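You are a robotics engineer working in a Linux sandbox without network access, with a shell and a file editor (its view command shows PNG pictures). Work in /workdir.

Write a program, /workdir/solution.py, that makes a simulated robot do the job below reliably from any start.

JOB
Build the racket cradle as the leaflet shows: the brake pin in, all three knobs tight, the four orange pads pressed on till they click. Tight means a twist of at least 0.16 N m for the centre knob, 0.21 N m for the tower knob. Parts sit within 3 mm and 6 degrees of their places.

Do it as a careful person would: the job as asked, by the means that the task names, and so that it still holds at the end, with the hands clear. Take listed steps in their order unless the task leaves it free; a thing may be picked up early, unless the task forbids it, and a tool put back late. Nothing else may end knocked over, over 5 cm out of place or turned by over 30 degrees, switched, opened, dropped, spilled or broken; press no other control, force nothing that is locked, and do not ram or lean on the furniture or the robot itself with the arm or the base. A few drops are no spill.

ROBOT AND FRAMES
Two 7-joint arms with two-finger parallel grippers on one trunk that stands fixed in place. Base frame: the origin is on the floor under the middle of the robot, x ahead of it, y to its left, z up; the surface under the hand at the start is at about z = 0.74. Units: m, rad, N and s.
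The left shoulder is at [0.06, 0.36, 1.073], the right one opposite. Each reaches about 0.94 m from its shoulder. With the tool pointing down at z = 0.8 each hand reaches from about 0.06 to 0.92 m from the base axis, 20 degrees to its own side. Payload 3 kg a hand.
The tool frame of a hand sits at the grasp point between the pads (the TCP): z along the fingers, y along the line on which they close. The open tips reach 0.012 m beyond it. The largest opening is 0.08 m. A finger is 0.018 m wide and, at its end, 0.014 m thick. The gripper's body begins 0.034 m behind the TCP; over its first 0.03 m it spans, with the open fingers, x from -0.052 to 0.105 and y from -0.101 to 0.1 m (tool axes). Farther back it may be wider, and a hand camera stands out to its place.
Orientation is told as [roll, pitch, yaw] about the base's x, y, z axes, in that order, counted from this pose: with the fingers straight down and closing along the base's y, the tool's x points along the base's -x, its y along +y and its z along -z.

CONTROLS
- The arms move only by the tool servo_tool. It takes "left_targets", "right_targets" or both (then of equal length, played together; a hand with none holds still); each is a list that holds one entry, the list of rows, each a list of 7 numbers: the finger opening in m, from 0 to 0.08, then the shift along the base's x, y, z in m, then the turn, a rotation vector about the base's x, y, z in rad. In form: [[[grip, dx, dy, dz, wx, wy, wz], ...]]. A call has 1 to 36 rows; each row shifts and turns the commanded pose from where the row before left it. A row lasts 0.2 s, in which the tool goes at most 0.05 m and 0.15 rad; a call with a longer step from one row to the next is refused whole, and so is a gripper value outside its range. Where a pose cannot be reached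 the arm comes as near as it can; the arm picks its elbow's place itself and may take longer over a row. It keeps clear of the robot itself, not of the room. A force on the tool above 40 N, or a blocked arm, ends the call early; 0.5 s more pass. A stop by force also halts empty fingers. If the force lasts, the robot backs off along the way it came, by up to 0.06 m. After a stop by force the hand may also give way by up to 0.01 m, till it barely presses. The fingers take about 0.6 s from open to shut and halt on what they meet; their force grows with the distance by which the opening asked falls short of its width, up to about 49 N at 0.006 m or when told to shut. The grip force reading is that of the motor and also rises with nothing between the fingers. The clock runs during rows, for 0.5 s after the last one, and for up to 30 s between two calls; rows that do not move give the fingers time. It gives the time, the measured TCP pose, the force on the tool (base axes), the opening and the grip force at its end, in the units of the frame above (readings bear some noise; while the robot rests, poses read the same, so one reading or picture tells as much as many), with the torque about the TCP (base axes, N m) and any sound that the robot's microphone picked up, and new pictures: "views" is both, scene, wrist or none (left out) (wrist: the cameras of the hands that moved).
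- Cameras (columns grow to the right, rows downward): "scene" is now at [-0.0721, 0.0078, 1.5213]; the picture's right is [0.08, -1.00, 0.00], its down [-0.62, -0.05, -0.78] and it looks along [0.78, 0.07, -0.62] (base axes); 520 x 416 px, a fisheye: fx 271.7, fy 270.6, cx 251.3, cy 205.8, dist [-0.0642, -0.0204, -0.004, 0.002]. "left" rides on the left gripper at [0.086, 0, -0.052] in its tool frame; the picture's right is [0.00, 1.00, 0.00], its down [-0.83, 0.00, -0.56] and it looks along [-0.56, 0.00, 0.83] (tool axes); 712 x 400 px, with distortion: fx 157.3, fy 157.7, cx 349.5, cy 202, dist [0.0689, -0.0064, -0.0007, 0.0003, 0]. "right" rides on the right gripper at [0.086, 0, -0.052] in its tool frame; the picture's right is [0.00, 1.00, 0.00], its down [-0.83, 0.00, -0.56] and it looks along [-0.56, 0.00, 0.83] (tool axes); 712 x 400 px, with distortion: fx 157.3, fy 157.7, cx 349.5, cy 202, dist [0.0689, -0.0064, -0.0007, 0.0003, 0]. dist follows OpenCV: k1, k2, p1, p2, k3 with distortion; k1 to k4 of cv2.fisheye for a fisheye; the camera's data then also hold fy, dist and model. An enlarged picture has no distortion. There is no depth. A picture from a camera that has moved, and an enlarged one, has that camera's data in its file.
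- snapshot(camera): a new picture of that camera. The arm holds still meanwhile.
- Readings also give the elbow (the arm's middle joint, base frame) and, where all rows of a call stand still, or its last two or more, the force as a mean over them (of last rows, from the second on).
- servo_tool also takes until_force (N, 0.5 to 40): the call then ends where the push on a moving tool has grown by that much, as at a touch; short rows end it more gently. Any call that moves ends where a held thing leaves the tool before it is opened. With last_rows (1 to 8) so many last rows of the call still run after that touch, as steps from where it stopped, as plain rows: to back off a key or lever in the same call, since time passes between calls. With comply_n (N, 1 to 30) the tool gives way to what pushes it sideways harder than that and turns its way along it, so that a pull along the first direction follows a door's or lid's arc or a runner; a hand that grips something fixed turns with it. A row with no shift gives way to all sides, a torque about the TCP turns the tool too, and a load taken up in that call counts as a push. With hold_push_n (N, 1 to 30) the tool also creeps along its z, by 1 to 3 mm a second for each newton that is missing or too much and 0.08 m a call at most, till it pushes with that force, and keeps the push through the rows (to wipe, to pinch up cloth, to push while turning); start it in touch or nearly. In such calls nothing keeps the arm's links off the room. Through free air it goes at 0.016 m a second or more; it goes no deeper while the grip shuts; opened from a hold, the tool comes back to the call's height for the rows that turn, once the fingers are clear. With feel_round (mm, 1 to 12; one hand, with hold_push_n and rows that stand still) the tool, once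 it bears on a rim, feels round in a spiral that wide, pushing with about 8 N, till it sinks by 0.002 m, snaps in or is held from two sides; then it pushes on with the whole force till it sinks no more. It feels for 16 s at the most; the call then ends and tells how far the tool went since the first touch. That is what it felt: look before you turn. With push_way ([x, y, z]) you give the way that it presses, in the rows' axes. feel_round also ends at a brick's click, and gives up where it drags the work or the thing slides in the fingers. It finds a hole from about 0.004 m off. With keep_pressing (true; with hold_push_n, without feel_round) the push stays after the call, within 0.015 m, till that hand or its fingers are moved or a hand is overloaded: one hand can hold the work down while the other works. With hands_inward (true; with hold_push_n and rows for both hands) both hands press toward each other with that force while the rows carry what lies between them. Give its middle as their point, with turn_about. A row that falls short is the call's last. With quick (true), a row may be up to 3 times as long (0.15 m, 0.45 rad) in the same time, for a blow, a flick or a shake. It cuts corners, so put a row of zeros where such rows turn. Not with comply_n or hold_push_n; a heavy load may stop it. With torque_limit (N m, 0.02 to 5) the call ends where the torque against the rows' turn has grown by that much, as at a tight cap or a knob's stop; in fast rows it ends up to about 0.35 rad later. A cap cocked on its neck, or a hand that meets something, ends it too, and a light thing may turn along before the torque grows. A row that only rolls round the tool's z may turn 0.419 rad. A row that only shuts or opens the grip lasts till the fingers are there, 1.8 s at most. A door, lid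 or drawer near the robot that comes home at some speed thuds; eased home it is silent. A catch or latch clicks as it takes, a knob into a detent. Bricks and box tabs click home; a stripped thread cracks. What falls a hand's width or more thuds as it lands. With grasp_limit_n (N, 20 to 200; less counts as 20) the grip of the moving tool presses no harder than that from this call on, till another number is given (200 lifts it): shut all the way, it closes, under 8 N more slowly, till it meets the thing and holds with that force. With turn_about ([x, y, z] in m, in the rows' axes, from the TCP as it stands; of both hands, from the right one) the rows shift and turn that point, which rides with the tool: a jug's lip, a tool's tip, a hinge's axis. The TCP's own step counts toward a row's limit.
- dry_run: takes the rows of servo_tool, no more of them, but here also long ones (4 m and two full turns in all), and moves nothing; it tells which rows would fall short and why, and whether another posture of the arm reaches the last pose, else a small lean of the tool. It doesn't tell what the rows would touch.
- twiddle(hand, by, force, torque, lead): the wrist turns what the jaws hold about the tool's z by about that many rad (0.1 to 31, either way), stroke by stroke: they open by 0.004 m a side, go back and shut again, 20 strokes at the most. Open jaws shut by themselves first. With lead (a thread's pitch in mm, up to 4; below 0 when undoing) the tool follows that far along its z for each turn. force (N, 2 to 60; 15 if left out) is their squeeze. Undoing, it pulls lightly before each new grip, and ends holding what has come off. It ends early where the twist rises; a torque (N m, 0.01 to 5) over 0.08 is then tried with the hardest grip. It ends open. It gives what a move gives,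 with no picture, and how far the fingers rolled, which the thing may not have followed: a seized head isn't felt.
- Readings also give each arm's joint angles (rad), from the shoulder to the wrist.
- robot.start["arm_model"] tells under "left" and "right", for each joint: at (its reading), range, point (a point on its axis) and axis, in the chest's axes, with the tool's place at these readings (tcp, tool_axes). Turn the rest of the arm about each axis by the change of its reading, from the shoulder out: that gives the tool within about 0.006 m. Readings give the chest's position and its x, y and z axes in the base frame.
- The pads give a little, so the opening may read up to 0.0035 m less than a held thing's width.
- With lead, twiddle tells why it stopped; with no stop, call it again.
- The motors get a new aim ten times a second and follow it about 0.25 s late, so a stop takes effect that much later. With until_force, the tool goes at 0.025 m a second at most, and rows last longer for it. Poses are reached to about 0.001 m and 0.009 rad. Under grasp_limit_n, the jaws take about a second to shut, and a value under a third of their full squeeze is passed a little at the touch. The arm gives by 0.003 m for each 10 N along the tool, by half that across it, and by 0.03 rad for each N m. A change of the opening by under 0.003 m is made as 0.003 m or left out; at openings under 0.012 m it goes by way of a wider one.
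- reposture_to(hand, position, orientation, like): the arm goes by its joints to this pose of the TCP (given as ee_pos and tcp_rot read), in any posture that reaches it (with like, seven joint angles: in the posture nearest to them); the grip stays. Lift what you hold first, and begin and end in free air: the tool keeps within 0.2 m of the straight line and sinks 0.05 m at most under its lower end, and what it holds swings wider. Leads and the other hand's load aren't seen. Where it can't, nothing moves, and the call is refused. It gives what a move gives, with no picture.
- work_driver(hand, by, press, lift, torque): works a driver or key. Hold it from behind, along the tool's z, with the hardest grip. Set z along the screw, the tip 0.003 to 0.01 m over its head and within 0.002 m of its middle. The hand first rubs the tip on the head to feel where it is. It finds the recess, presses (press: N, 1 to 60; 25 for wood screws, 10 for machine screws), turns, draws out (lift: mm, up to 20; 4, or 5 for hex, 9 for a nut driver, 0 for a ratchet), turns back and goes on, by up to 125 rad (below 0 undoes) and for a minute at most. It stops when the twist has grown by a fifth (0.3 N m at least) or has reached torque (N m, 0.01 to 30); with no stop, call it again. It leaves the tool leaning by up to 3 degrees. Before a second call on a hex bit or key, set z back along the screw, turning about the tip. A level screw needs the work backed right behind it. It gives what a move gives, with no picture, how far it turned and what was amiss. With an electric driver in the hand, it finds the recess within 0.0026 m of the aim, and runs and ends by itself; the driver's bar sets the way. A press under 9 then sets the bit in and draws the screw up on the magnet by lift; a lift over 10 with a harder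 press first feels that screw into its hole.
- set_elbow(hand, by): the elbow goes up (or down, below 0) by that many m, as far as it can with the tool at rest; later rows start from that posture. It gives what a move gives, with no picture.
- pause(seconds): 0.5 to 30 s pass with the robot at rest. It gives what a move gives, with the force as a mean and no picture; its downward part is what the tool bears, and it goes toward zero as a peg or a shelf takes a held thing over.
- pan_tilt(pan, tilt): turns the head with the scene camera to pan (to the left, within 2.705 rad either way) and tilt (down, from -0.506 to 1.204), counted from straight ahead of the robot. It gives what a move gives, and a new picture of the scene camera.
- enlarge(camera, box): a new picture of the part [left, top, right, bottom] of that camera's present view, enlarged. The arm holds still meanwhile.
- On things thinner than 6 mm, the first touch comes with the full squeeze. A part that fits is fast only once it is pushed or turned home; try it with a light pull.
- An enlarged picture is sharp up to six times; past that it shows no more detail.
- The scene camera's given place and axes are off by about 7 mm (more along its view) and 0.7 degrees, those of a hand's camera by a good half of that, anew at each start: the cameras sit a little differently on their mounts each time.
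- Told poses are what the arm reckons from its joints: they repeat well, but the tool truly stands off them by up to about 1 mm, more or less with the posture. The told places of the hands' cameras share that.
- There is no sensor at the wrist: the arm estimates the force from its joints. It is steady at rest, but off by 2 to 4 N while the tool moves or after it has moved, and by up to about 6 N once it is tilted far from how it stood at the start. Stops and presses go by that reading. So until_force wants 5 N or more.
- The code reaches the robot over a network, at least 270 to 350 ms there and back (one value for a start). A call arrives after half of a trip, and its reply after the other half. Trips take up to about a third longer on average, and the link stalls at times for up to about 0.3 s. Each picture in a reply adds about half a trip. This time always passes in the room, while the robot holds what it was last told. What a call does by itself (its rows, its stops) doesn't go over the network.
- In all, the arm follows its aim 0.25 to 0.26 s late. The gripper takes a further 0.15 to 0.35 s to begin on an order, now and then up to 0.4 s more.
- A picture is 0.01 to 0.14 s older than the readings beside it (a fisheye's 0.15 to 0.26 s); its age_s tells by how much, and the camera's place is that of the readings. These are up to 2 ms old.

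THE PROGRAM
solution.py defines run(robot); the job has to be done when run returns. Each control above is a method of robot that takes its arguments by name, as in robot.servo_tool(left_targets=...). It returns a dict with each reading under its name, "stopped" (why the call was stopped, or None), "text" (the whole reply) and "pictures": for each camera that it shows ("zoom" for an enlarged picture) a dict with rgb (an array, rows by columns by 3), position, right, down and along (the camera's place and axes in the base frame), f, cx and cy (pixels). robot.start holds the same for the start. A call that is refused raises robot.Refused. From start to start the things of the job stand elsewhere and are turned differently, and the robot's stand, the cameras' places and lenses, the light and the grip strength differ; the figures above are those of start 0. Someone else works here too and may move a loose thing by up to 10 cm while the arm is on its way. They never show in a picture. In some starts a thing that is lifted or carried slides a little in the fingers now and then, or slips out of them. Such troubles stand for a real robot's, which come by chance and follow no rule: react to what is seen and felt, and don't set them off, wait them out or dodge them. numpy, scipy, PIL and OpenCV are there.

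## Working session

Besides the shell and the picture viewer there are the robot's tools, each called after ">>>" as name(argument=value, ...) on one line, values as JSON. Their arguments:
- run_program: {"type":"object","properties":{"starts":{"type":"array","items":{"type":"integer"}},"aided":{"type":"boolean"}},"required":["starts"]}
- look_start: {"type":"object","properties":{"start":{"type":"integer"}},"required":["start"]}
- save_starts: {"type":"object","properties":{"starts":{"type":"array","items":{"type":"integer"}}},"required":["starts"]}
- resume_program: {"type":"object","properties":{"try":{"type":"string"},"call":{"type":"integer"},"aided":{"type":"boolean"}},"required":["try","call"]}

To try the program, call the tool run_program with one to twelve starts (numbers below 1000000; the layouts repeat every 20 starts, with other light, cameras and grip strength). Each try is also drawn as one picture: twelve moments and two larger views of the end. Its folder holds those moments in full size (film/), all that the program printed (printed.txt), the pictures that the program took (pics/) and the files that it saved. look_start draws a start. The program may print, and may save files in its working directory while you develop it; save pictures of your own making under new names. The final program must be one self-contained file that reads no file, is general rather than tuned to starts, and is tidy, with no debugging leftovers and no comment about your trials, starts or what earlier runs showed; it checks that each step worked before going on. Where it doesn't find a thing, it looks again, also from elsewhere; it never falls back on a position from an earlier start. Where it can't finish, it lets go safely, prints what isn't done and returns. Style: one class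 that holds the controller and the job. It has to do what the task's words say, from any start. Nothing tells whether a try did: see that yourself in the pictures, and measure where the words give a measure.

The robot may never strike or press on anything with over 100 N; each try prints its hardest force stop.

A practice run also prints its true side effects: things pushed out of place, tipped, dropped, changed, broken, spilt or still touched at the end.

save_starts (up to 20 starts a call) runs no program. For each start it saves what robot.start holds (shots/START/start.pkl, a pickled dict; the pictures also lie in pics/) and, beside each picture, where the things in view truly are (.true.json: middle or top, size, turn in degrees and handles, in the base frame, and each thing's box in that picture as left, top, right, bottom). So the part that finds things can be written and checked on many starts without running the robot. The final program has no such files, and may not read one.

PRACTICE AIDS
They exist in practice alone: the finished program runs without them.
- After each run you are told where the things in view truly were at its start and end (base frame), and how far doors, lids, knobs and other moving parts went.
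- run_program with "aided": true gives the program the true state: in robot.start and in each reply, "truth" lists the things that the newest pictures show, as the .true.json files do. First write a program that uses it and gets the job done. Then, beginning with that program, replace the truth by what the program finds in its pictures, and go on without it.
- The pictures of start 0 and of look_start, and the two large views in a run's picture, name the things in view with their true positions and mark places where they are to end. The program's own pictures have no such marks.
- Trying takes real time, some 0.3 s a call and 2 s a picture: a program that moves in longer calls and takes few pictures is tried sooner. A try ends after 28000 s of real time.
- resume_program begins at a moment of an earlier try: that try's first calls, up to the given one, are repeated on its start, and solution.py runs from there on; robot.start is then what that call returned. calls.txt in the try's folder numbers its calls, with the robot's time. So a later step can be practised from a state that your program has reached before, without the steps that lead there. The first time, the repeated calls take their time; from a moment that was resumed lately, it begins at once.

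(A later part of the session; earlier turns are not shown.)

View /tmp/a.png

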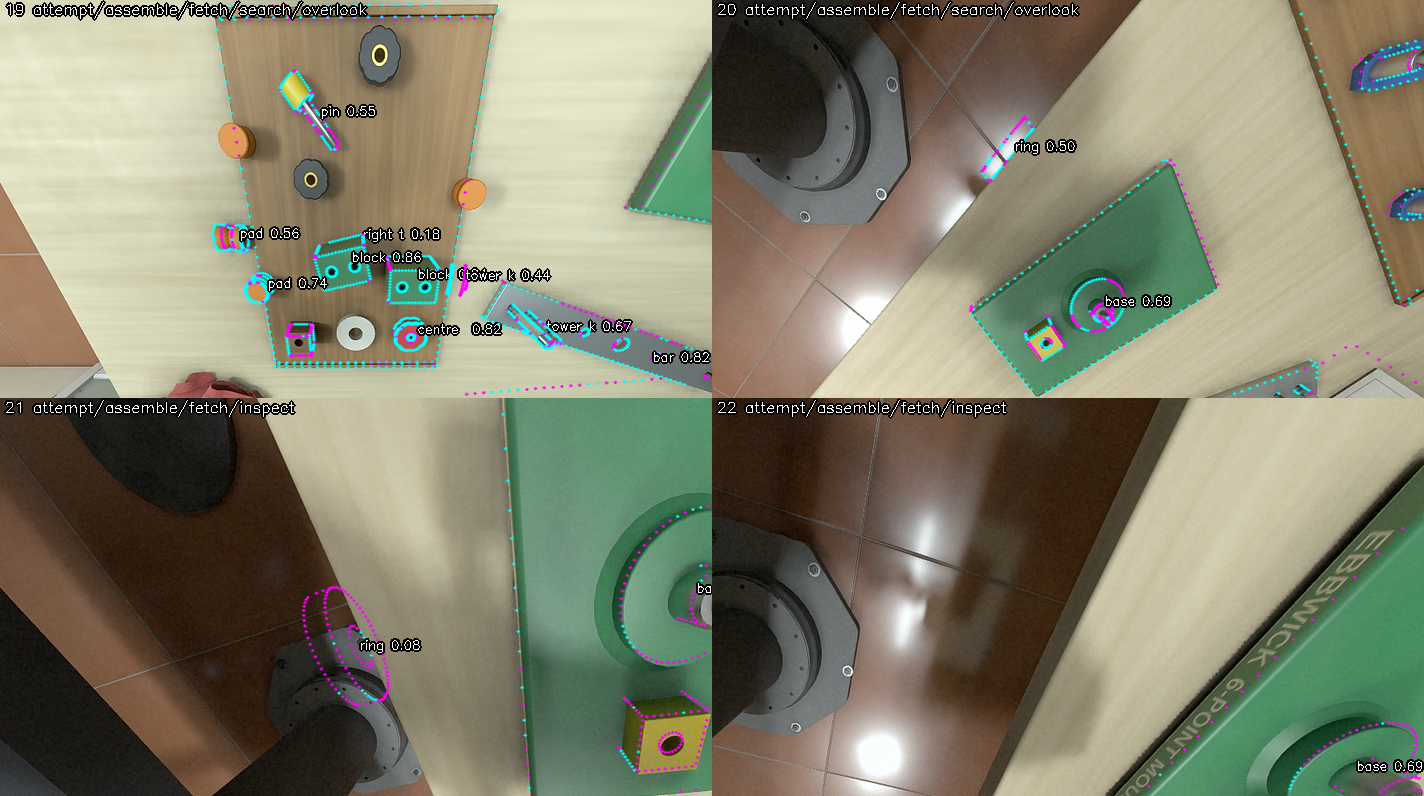

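```bash
cd /workdir; sed -n 1,144p src/d_finding.py
```

```text
# ---------------------------------------------------------------------------------- finding things

TABLE_TINT = np.array([0.13, 0.27])
TABLE_WIDTH = 1330.0
FAR = 1100.0


def within(view, bounds):
    """Tells which pixels look at the part of the table between two corners."""
    grid = np.stack(np.meshgrid(np.arange(0, view.size[0], 4), np.arange(0, view.size[1], 4)), -1)
    ground = on_level(view, grid, TABLE + 10)[..., :2]
    mask = ((ground > bounds[0]) & (ground < bounds[1])).all(-1).astype(np.uint8)
    return cv2.resize(mask, tuple(view.size), interpolation=cv2.INTER_NEAREST) > 0


def tints(rgb):
    """log(red / green) and log(green / blue) of each pixel, and its lightness."""
    level = np.log(cv2.GaussianBlur(rgb.astype(np.float32), (0, 0), 1.0) + 6)
    return level[..., :2] - level[..., 1:], level[..., 1]


def table_tint(view, bounds):
    """The tint of the bare table in this camera, against which all colours are told."""
    values = tints(view.rgb)[0][(view.rgb.max(2) < 248) & (view.rgb[..., 1] > 90) & within(view, bounds)][::7]
    tint = TABLE_TINT
    for width in (0.13, 0.1, 0.07, 0.05, 0.04):
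        near = values[norm(values - tint) < width]
        tint = np.median(near, 0) if len(near) > 30 else tint
    return tint


def without_holes(mask):
    outlines, family = cv2.findContours(mask.astype(np.uint8), cv2.RETR_CCOMP, cv2.CHAIN_APPROX_SIMPLE)
    holes = [hole for hole, parent in zip(outlines, family[0, :, 3] if outlines else [])
             if parent >= 0 and cv2.contourArea(hole) < 0.4 * cv2.contourArea(outlines[parent])]
    return cv2.drawContours(mask.astype(np.uint8), holes, -1, 1, -1) > 0


def colour_masks(view, tint):
    values, light = tints(view.rgb)
    red, yellow = values[..., 0] - tint[0], values[..., 1] - tint[1]
    light = light - np.percentile(light[::4, ::4], 80)
    blown = view.rgb[..., 1] > 248
    glare = blown & (view.rgb[..., 2] < 238)
    plain = (red + yellow < -0.11) & (yellow < -0.06) & (yellow > -0.4) & (red > -0.22) & ~glare
    green = (red < -0.17 - 0.2 * np.maximum(yellow - 0.4, 0)) & (yellow > -0.13)
    black = plain & (light < -0.2) | (light < -1.5) & (np.abs(red) < 0.17) & (np.abs(yellow) < 0.33)
    return {'green': green,
            'blue': (yellow < -0.36) & (red < 0),
            'yellow': (yellow > 0.22) & (red < 0.1 + 0.05 * yellow) & ~green,
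            'orange': (red > 0.27) & (red + yellow > 0.68) & (red < 0.45 + 0.4 * yellow) & (light > -2),
            'red': without_holes((red > 0.5) & (red > 0.45 + 0.4 * yellow)),
            'wood': (red > 0.11) & (red < 0.36) & (yellow > 0.05) & (yellow < 0.55),
            'room': (red > -0.17) & (red < 0.075) & (np.abs(yellow) < 0.085) | glare,
            'black': without_holes(black), 'white': without_holes(plain & (light > -0.8)),
            'grey': plain & ~blown, 'metal': plain, 'paper': plain & ~blown & (light > -0.8),
            'vague': plain | (light < -1.2)}


def outline(view, thing, canvas, value, colour=None, origin=(0, 0), scale=1.0):
    """Paints the thing's solids, or those of one colour, as the view shows them."""
    for solid in thing.shape.solids:
        if colour in (None, solid.colour):
            corners = apply(thing.pose, solid.corners)
            if ((corners - view.pose[:3, 3]) @ view.pose[:3, 2]).max() > 5:
                pixels = np.clip((project(view, corners) - origin) * scale, -4000, 4000)
                cv2.fillConvexPoly(canvas, cv2.convexHull((pixels * 8).astype(np.int32)), value, cv2.LINE_8, 3)
    return canvas


def plan_view(view, corners, cell):
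    """A camera at the view's place that looks straight down on the table between two corners."""
    plan = Record(pose=frame(view.pose[:3, 3], np.diag([1.0, -1, -1])), f=(view.pose[2, 3] - TABLE) / cell, axis=0)
    pixels = project(plan, np.c_[corners, [TABLE, TABLE]])
    plan.axis, plan.size = -pixels.min(0), np.ptp(pixels, axis=0).astype(int)
    plan.source = project(view, on_level(plan, np.dstack(np.meshgrid(*map(np.arange, plan.size))), TABLE))
    return plan


def floor_at(point, things):
    """The height of the table, tray or base plate under a point."""
    height = TABLE
    for thing in things:
        if thing.kind in ('base', *TRAYS):
            plate = thing.shape.solids[0].corners.max(0)
            if (np.abs(apply(inverse(thing.pose), point)[:2]) < plate[:2]).all():
                height = max(height, thing.pose[2, 3] + plate[2])
    return height


def resting(shape, axes, spot, things):
    """The pose in which a shape with these axes rests with its middle over the spot."""
    place = np.r_[spot[:2], 0] - axes @ shape.middle
    place[2] = floor_at(np.r_[spot[:2], TABLE], things) - (shape.corners @ axes[2]).min()
    return frame(place, axes)


def grounded(thing, things):
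    """The thing's pose, put exactly on its floor if it is nearly there."""
    gap = min(corner[2] - floor_at(corner, things) for corner in apply(thing.pose, thing.shape.corners))
    return shifted(thing.pose, -gap * UP * (abs(gap) < 2.5))


def resting_on_sight(view, shape, axes, pixel, things):
    pose = resting(shape, axes, on_level(view, pixel, TABLE + 20), things)
    for _ in range(2):
        pose = resting(shape, axes, on_level(view, pixel, apply(pose, shape.middle)[2]), things)
    return pose


def rest_axes(shape, step):
    for index, (rest, period) in enumerate(shape.rests):
        for yaw in np.arange(0, max(period, 1e-3) - 1e-6, step):
            yield index, rot(0, 0, yaw) @ rest


def outline_guesses(view, kind, patch, evidence, things):
    """Slides the outline of every resting pose over a patch of pixels, and rates the best overlap of each."""
    shape = SHAPES[kind]
    colours = sorted({solid.colour for solid in shape.solids}, key=lambda colour: colour != shape.colour)
    ground = on_level(view, patch, TABLE)
    spot = np.median(ground, 0)
    cell = min(shape.radius / 22, 1.2 if kind == 'pin' else 5)
    room = 1.5 * shape.radius * np.array([[-1], [1]])
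    plan = plan_view(view, np.percentile(ground[:, :2], (1, 99), axis=0) + room, cell)
    window = np.dstack([cv2.remap(evidence(colour), plan.source.astype(np.float32), None, cv2.INTER_LINEAR)
                        for colour in colours])
    guesses = []
    for rest, axes in rest_axes(shape, 0.175 if kind == 'pin' else np.clip(9 / shape.radius, 0.06, 0.26)):
        thing = thing_of(kind, resting_on_sight(plan, shape, axes, project(plan, spot), things))
        pixels = project(plan, apply(thing.pose, shape.corners))
        corner = pixels.min(0)
        label = np.zeros(np.minimum(np.ptp(pixels, axis=0) + 2, plan.size).astype(int)[::-1], np.uint8)
        for index, colour in enumerate(colours, 1):
            outline(plan, thing, label, index, colour, corner)
        stamp = np.dstack([label == index + 1 for index in range(len(colours))]).astype(np.float32)
        _, overlap, _, at = cv2.minMaxLoc(cv2.matchTemplate(window, stamp, cv2.TM_CCORR))
        if overlap > 0.12 * (label == 1).sum():
            thing.pose = resting_on_sight(plan, shape, axes, project(plan, centre(thing)) + at - corner, things)
            thing.rest, thing.score = rest, overlap
            guesses.append(thing)
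    return guesses
```

```bash
cd /workdir; export OMP_NUM_THREADS=1 OPENBLAS_NUM_THREADS=1; grep -A40 "STEP 9" runs/029_start23/log.txt | grep "picture\|inspect\|overlook\|!" | cut -c1-150 | head -14; grep "found supp" runs/029_start23/log.txt;  grep "TRUE.*support" runs/029_start23/log.txt | head -3 | cut -c1-200; echo; grep -A75 "STEP 11" runs/029_start24/log.txt | grep -v "> notice\|rec $" | cut -c1-190 | sed -n 12,75p
```

```text
      > overlook [667.6, 167.6, 779.5] [-70, 0, 340] [support]
        #338 picture 86 attempt/assemble/fetch/search/overlook
      < overlook rec cpu 1.1
      > overlook [645.1, 454.7, 746.0] [-70, 0, 340] [support]
        #340 picture 87 attempt/assemble/fetch/search/overlook
      < overlook rec 
      > overlook [645.3, -204.7, 759.0] [-70, 0, 340] [support]
        #343 picture 88 attempt/assemble/fetch/search/overlook
      < overlook rec 
      > overlook [608.2, 175.2, 779.5] [-70, 0, 340] [support]
        #346 picture 89 attempt/assemble/fetch/search/overlook
      < overlook rec 
      > overlook [888.2, 175.2, 779.5] [-70, 0, 340] [support]
        #348 picture 90 attempt/assemble/fetch/search/overlook
  found support(528.9 418.6 748.0 | yaw 112.8 lean 0.1) s0.74
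  found support(479.6 585.1 740.2 | yaw 114.6 lean 0.1) s0.48
          TRUE support (537, 400, 775) y113 t1
      TRUE support (674, 284, 957) y87 t0
      TRUE support (675, 316, 939) y87 t0

      > grip tower knob(454.6 -306.2 748.0 | yaw 0.1 lean 0.2) s0.84 plan[left c0.52 take(454.7 -306.1 762.9 | yaw -59.9 slant 11.5) w32 o46 early0.0 seat(575.0 256.8 879.9 | yaw 47.5 lean 0
        #439 t1151 repostu l 0  (454.7 -305.9 818.2 | yaw -60.0 slant 11.5) w46.2 F[1, 0, 1] Tz-0.23 q3 -0.01 ey99  
        #440 picture 108 attempt/assemble/fetch/take/grip
        #441 t1154 servo_t l 10 {'until_force': 7.0} (454.3 -305.7 773.0 | yaw -60.2 slant 11.5) w46.2 F[1, 1, 3] Tz-0.27 q3 -0.00 ey91  
        #442 t1156 servo_t l 5 {'until_force': 7.0} (454.5 -306.6 762.7 | yaw -59.7 slant 11.5) w46.2 F[1, 1, 2] Tz-0.17 q3 -0.00 ey88  
        #443 t1158 servo_t l 1 {'grasp_limit_n': 200} (454.3 -306.6 762.6 | yaw -59.6 slant 11.2) w30.1 F[1, 1, 1] Tz-0.18 q3 -0.01 ey88  
      > gauge_grasp left
        > measure_grasp left
          #444 picture 109 attempt/assemble/fetch/take/gauge_grasp/measure_grasp
          TRUE knob (454, -306, 757) y91 t0
        < measure_grasp  (452.8 -304.5 749.1 | yaw 0.9 lean 0.9) in tool [ 5.13 -0.26 12.74] [ -6.6  10.8 -60.3] 
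      < gauge_grasp  bias [ 2.09 -0.02 -1.39] in tool [ 3.04 -0.25 14.13] 
      #445 t1161 servo_t l 5 {'until_force': 14} (454.6 -306.2 777.6 | yaw -59.6 slant 11.1) w30.1 F[1, 2, 0] Tz-0.29 q3 -0.01 ey91  
    < take  tower knob(454.2 -306.5 748.0 | yaw 0.4 lean 0.1) s0.84 
  < fetch plan[left c0.52 take(454.7 -306.1 762.9 | yaw -59.9 slant 11.5) w32 o46 early0.0 seat(575.0 256.8 879.9 | yaw 47.5 lean 0.2)] cpu 1.4
  > insert left bar(439.9 171.2 789.0 | yaw -147.5 lean 0.2) s0.83 (-160.0 0.0 84.0 | yaw -165.0 lean 0.0)
    > aim_at left bar(439.9 171.2 789.0 | yaw -147.5 lean 0.2) s0.83 [575.0, 256.8, 889.9] (575.2 257.0 929.4 | yaw -13.1 slant 11.9)
      #446 t1163 servo_t l 5  (454.8 -306.5 899.2 | yaw -59.7 slant 11.3) w30.1 F[1, 2, 0] Tz-0.26 q3 0.00 ey116  
      #447 t1165 repostu l 0  (638.2 242.9 944.6 | yaw -13.1 slant 11.9) w30.1 F[0, 1, 0] Tz-0.13 q3 -0.00 ey331  
      #448 picture 110 attempt/assemble/insert/aim_at
      TRUE knob (637, 243, 938) y137 t1
      > track rec bar(439.9 171.2 789.0 | yaw -147.5 lean 0.2) s0.83 2
      < track True bar(439.6 171.6 789.0 | yaw -148.0 lean 0.2) s0.83 
    #449 t1167 servo_t l 3  (575.4 255.5 926.7 | yaw -13.2 slant 11.9) w30.1 F[2, 1, 1] Tz-0.21 q3 0.00 ey338  
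    > measure_grasp left
      #450 picture 111 attempt/assemble/insert/measure_grasp
      TRUE knob (574, 256, 920) y137 t1
    < measure_grasp  (579.3 254.1 910.0 | yaw 46.9 lean 2.0) in tool [-0.55 -0.53 17.2 ] [ -7.4  12.6 -59.7] 
    #451 t1169 servo_t l 2  (571.6 258.2 919.9 | yaw -13.3 slant 13.7) w30.1 F[0, 1, 2] Tz-0.28 q3 0.00 ey338  
    #452 t1170 servo_t l 3 {'until_force': 7.0} (571.2 258.2 911.8 | yaw -13.3 slant 13.7) w30.1 F[0, 1, 2] Tz-0.14 q3 0.00 ey337  
    #453 t1173 servo_t l 9 {'until_force': 7.0} (571.2 257.9 901.6 | yaw -12.7 slant 13.9) w29.0 F[0, 1, 4] Tz-0.11 q3 0.00 ey335 stopped in row 9 (left hand): TOUCH 
    > let_go left 20
      #454 t1174 servo_t l 1  (570.8 257.9 900.9 | yaw -12.7 slant 13.9) w46.1 F[0, 0, 2] Tz-0.07 q3 0.00 ey335  
      #455 t1176 servo_t l 2  (570.8 257.8 921.0 | yaw -12.7 slant 13.9) w46.1 F[1, 2, 0] Tz-0.13 q3 -0.00 ey338  
    < let_go tower knob(575.6 256.4 885.0 | yaw 47.3 lean 0.1) s0.84 
  < insert tower knob(575.6 256.4 885.0 | yaw 47.3 lean 0.1) s0.84 
  > secure tower knob(575.6 256.4 885.0 | yaw 47.3 lean 0.1) s0.84 (-160.0 0.0 84.0 | yaw 180.0 lean 0.0)
    > height_over tower knob(575.6 256.4 885.0 | yaw 47.3 lean 0.1) s0.84
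      #456 t1177 servo_t l 1  (570.6 257.5 924.9 | yaw -12.7 slant 13.9) w46.1 F[2, 2, -1] Tz-0.14 q3 0.00 ey339  
      #457 t1178 servo_t l 2  (613.7 309.8 961.4 | yaw -12.8 slant 0.2) w46.1 F[0, 0, 1] Tz-0.25 q3 -0.05 ey346  
      #458 picture 112 attempt/assemble/secure/height_over
      TRUE support (557, 245, 889) y30 t7; knob (305, 87, 882) y88 t0; arm (331, 102, 879) y-149 t0; block (314, 92, 826) y33 t0; support (322, 97, 888) y-150 t0; arm (547, 239, 879) y31 t7;
      > track rec bar(439.6 171.6 789.0 | yaw -148.0 lean 0.2) s0.83 2
      < track True bar(440.7 170.3 789.0 | yaw -147.9 lean 0.2) s0.83 
      #459 t1181 servo_t l 6  (695.6 229.1 959.6 | yaw 30.3 slant 0.2) w46.1 F[0, 1, 1] Tz0.00 q3 -0.09 ey310  
      #460 picture 113 attempt/assemble/secure/height_over
      > track rec bar(440.7 170.3 789.0 | yaw -147.9 lean 0.2) s0.83 2
      < track True bar(440.4 170.0 789.0 | yaw -147.6 lean 0.2) s0.83 
      #461 t1184 servo_t l 11  (691.4 227.8 961.6 | yaw -60.4 slant 0.2) w46.1 F[1, 1, 1] Tz-0.13 q3 0.15 ey333  
      #462 picture 114 attempt/assemble/secure/height_over
      > track rec bar(440.4 170.0 789.0 | yaw -147.6 lean 0.2) s0.83 2
      < track True bar(440.0 170.1 789.0 | yaw -147.8 lean 0.2) s0.83 
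    < height_over  tower knob(575.8 255.2 885.0 | yaw 47.5 lean 0.1) s0.84 
    > find_cradle left
      #463 t1187 servo_t l 6  (448.6 124.1 963.9 | yaw -44.8 slant 17.0) w46.1 F[2, 2, 0] Tz0.06 q3 0.27 ey313  
      #464 picture 115 attempt/assemble/secure/find_cradle
      > track rec base(440.4 170.6 740.0 | yaw -149.2 lean 0.0) s0.82 6
      < track True base(440.6 170.6 740.0 | yaw -149.2 lean 0.0) s0.82 
      > track rec bar(440.2 170.0 789.0 | yaw -147.8 lean 0.2) s0.83 5
      < track True bar(440.6 170.6 789.0 | yaw -147.8 lean 0.2) s0.83 
    > height_over tower knob(576.4 255.7 885.0 | yaw 47.5 lean 0.1) s0.84
      #465 t1191 servo_t l 5  (606.4 283.9 960.5 | yaw -29.9 slant 0.2) w46.1 F[2, 1, 0] Tz-0.16 q3 0.06 ey345  
      #466 picture 116 attempt/assemble/secure/height_over
      > track rec bar(440.6 170.6 789.0 | yaw -147.8 lean 0.2) s0.83 2
```

```bash
cd /workdir; export OMP_NUM_THREADS=1 OPENBLAS_NUM_THREADS=1; grep "^mount" runs/029_start24/log.txt; grep -A130 "STEP 11" runs/029_start24/log.txt | grep "picture\|inspect tow\|!" | tail -8 | cut -c1-150;  grep -A60 "STEP 9" runs/029_start23/log.txt | grep "picture\|inspect sup\|!" | cut -c1-150 | sed -n 6,16p; python dev/show.py 029_start24 109 111 112 119 120 121
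```

```text
mount left [1.61 1.05 0.79] [2.  4.9 1. ] [0.15433359 0.3132794 ]
mount right [ 1.28 -3.74  1.55] [-0.3  0.7 -6.7] [0.13609934 0.2741747 ]
        #472 picture 119 attempt/assemble/fetch/search/overlook
        #474 picture 120 attempt/assemble/fetch/search/overlook
        #477 picture 121 attempt/assemble/fetch/search/overlook
        #480 picture 122 attempt/assemble/fetch/search/overlook
      #483 picture 123 attempt/assemble/fetch/inspect
      #485 picture 124 attempt/assemble/fetch/inspect
      ! RuntimeError the tower knob is not where it was
    ! RuntimeError the tower knob is not where it was
      #351 picture 91 attempt/assemble/fetch/inspect
      #355 picture 92 attempt/assemble/fetch/inspect
      ! RuntimeError the support is not where it was
    ! RuntimeError the support is not where it was
        #358 picture 93 attempt/assemble/fetch/search/overlook
```

View /tmp/a.png

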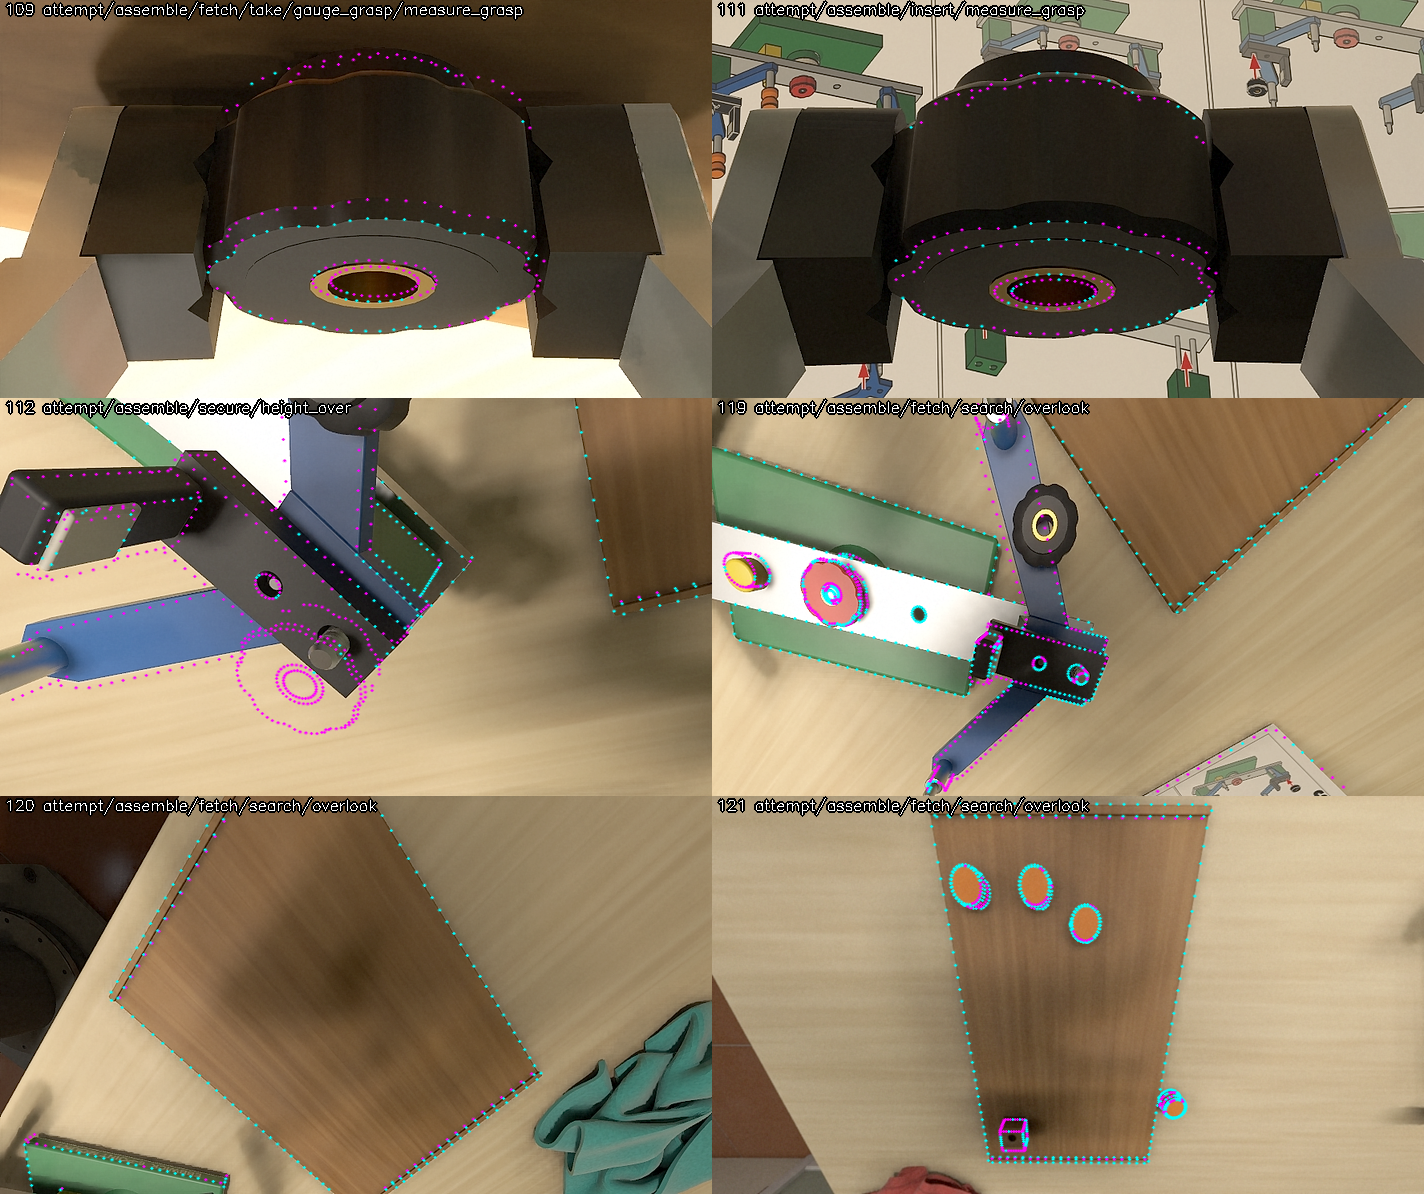

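```bash
cd /workdir; export OMP_NUM_THREADS=1 OPENBLAS_NUM_THREADS=1; grep "^mount" runs/029_start23/log.txt; grep "> inspect.*support" runs/029_start23/log.txt | cut -c1-100;  grep "> inspect.*tower" runs/029_start24/log.txt | cut -c1-100|tail -3; python dev/show.py 029_start23 5 87 91 93 label; sed -n 205,314p src/d_finding.py
```

```text
mount left [-0.89  3.27 -5.73] [ 3.6 -2.1  7.1] [0.09405518 0.21903872]
mount right [-0.99  0.29  0.11] [4.7 8.6 3.3] [0.14400387 0.28834796]
    > inspect left support(528.8 419.4 747.4 | yaw 112.8 lean 0.2) s0.74
    > inspect left support(892.8 217.6 753.0 | yaw 88.5 lean 90.0) s0.46
    > inspect left support(891.4 257.9 753.0 | yaw 90.6 lean 89.9) s0.43
    > inspect left support(892.0 192.1 754.0 | yaw -92.1 lean 94.0) s0.46
    > inspect left support(891.1 232.2 753.0 | yaw 90.6 lean 90.0) s0.44
    > inspect left support(902.6 191.7 757.9 | yaw -87.8 lean 144.4) s0.45
    > inspect left support(896.4 321.3 763.4 | yaw 88.5 lean 99.2) s0.51
    > inspect left support(892.5 199.2 753.0 | yaw 88.5 lean 90.0) s0.41
    > inspect left support(890.4 233.7 753.0 | yaw 90.8 lean 89.9) s0.47
    > inspect left tower knob(617.8 346.4 752.2 | yaw -12.2 lean 12.0) s0.59
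    > inspect left tower knob(618.0 346.7 752.4 | yaw 35.4 lean 11.8) s0.57
    > inspect left tower knob(495.2 255.2 777.2 | yaw 152.1 lean 90.0) s0.49
    inner, outer = (sample(view.tones[..., 0], spot[None]) for spot in spots)
    return 1 - np.median(inner) / np.median(outer)


def find_hole_end(views, pad):
    """Turns a pad's pose end for end if the views show its hole at the top, or none at the bottom."""
    doubts = [side * (contrast - 0.08) for view in views for side, z in ((-1, 0), (1, 2 * pad.shape.middle[2]))
              if (contrast := hole_contrast(view, pad, z)) is not None]
    if sum(doubts) > 0:
        pad.pose = pad.pose @ turned(np.eye(4), (HALF_TURN, 0, 0), pad.shape.middle)


def best_fit(view, guesses, things):
    """Of the guesses with the best outlines, refines those whose edges agree most and returns the best."""
    for thing in guesses:
        thing.score *= 1 - min(0.5, clash(thing, things))
    guesses = sorted(guesses, key=lambda thing: -thing.score)
    first = {thing.rest: thing for thing in guesses[::-1] if thing.score > 0.6 * guesses[0].score}
    guesses = [thing for thing in guesses[:24] if thing.score > 0.8 * guesses[0].score]
    rough = {}
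    for thing in guesses:
        found, expected = edge_support(view, thing, things, max(1.5, 1.0 / pixel_size(view, centre(thing))))
        rough[id(thing)] = found / (expected + 6) + 0.5 * thing.score / guesses[0].score
    finalists = {id(thing): thing for thing in (*sorted(guesses, key=lambda t: -rough[id(t)])[:4], *first.values())}
    doubt = np.clip(0.08 * guesses[0].shape.radius, 3, 10)
    return max(finalists.values(), key=lambda thing: settle([view], thing, things, doubt))


def detect(view, kind, things, bounds, least=0.42):
    """Finds the things of a kind that the view shows within the bounds, apart from those already known."""
    shape, found = SHAPES[kind], []
    taken = np.zeros(view.size[::-1], np.uint8)
    for thing in (*view.screens, *things):
        if thing.kind == 'base' and shape.colour != 'green':
            outline(view, thing, outline(view, thing, taken, 1, 'yellow'), 1, 'metal')
        elif thing.kind not in TRAYS:
            outline(view, thing, taken, 1)
    allowed = within(view, bounds)
    spent = ~allowed

    def evidence(colour):
        against = -1.0 * view.masks['room'] if kind in FIXTURES else np.where(view.masks['vague'], -0.25, -1.0)
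        weight = (0.5, -0.1) if colour == 'metal' else (np.where(patch | (colour != shape.colour), 1.0, 0.4), against)
        return np.where(covered, 0, np.where(view.masks[colour] & allowed, *weight)).astype(np.float32)

    for _ in range(2 * shape.count + 4):
        covered = cv2.dilate(taken, np.ones((3, 3))) > 0
        mask = (view.masks[shape.colour] & ~covered & ~spent).astype(np.uint8)
        mask = cv2.morphologyEx(cv2.morphologyEx(mask, cv2.MORPH_OPEN, np.ones((3, 3))), cv2.MORPH_CLOSE, np.ones((5, 5)))
        count, labels, stats, middles = cv2.connectedComponentsWithStats(mask)
        ground = on_level(view, middles[1:], TABLE + 15) if count > 1 else []
        sizes = [area * pixel_size(view, spot) ** 2 * (sight(view, middle) @ view.pose[:3, 2]) / shape.area
                 for area, spot, middle in zip(stats[1:, 4], ground, middles[1:])]
        fitting = [index for index, size in enumerate(sizes, 1) if 0.15 < size < 7 and stats[index, 4] > 20]
        if not fitting or len(found) > shape.count:
            break
        index = min(fitting, key=lambda i: abs(np.log(sizes[i - 1])))
        patch = labels == index
        guesses = outline_guesses(view, kind, np.argwhere(patch)[::3, ::-1], evidence, things)
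        best = best_fit(view, guesses, [*things, *found]) if guesses else None
        if best and best.score > least:
            found.append(best)
            taken |= cv2.dilate(outline(view, best, np.zeros_like(taken), 1), np.ones((3, 3)))
        if not best or best.score <= least or sizes[index - 1] < 1.3:
            spent |= patch
    return sorted(found, key=lambda thing: -thing.score)


def find_leaflet(view, things, bounds):
    """Finds the leaflet by its foot: the straight near edge of a patch of paper with print on it."""
    free = within(view, bounds).astype(np.uint8)
    for thing in (*view.screens, *things):
        outline(view, thing, free, 0)
    free = cv2.erode(free, np.ones((11, 11)))
    paper = view.masks['paper'] & (free > 0)
    marks = (cv2.morphologyEx(tints(view.rgb)[1], cv2.MORPH_BLACKHAT, np.ones((9, 9))) > 0.08) & (free > 0)
    marks &= cv2.dilate(paper.astype(np.uint8), np.ones((5, 5))) > 0
    printed = cv2.morphologyEx(marks.astype(np.uint8), cv2.MORPH_CLOSE, np.ones((35, 35)))
    mask = cv2.erode(printed, np.ones((9, 9))) | (paper & cv2.dilate(printed, np.ones((41, 41))))
    mask = cv2.morphologyEx(cv2.morphologyEx(mask, cv2.MORPH_OPEN, np.ones((5, 5))), cv2.MORPH_CLOSE, np.ones((9, 9)))
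    found = []
    for patch in cv2.findContours(mask, cv2.RETR_EXTERNAL, cv2.CHAIN_APPROX_NONE)[0]:
        ground = on_level(view, patch[:, 0], TABLE)
        turns = [ground @ rot(0, 0, yaw) for yaw in np.arange(-40, 41) / 80]
        feet = [points[points[:, 0] < points[:, 0].min() + 12] for points in turns]
        best = int(np.argmax([np.exp((foot[:, 0].min() - foot[:, 0]) / 12).sum() for foot in feet]))
        axes, foot = rot(0, 0, (best - 40) / 80), feet[best]
        found.append(thing_of('leaflet', frame(axes @ (foot.min(0) + foot.max(0)) / 2, axes)))
        found[-1].score = 1 - abs(np.ptp(foot[:, 1]) / np.ptp(SHAPES['leaflet'].corners[:, 1]) - 1)
    return sorted([thing for thing in found if thing.score > 0.5], key=lambda thing: -thing.score)


def table_bounds(views, base):
    """The table's near right and far left corner, from the place and the length of its front edge."""
    xs, ys = np.arange(centre(base)[0] - 50, 100, -3.0), centre(base)[1] + np.arange(-1000, 1001, 10.0)
    cells = np.stack(np.meshgrid(xs, ys, TABLE, indexing='ij'), -1)[:, :, 0]
    drop = np.zeros((len(xs) - 8, len(ys)))
    for view in views:
        pixels = project(view, cells)
        light = np.log(sample(view.tones[..., 1], pixels))
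        drop = np.maximum(drop, (light[:-8] - light[8:]) * in_picture(view, pixels[8:]))
    strength = np.percentile(drop[:, 50:140], 30, axis=1)
    rows = np.flatnonzero(strength >= 0.7 * strength.max())
    row = int(np.median(rows[rows < rows[0] + 10]))
    edge = cv2.morphologyEx((drop[row] > 0.3 * strength[row]).astype(np.uint8), cv2.MORPH_CLOSE, np.ones((25, 1)))
    gaps = np.r_[0, np.flatnonzero(edge == 0), len(ys) - 1]
    right, left = ys[gaps[gaps < 100].max()] + 5, ys[gaps[gaps > 100].min()] - 5
    return np.array([(xs[row + 4], right), (FAR, np.clip(right + TABLE_WIDTH, left - 30, left + 120))])
```

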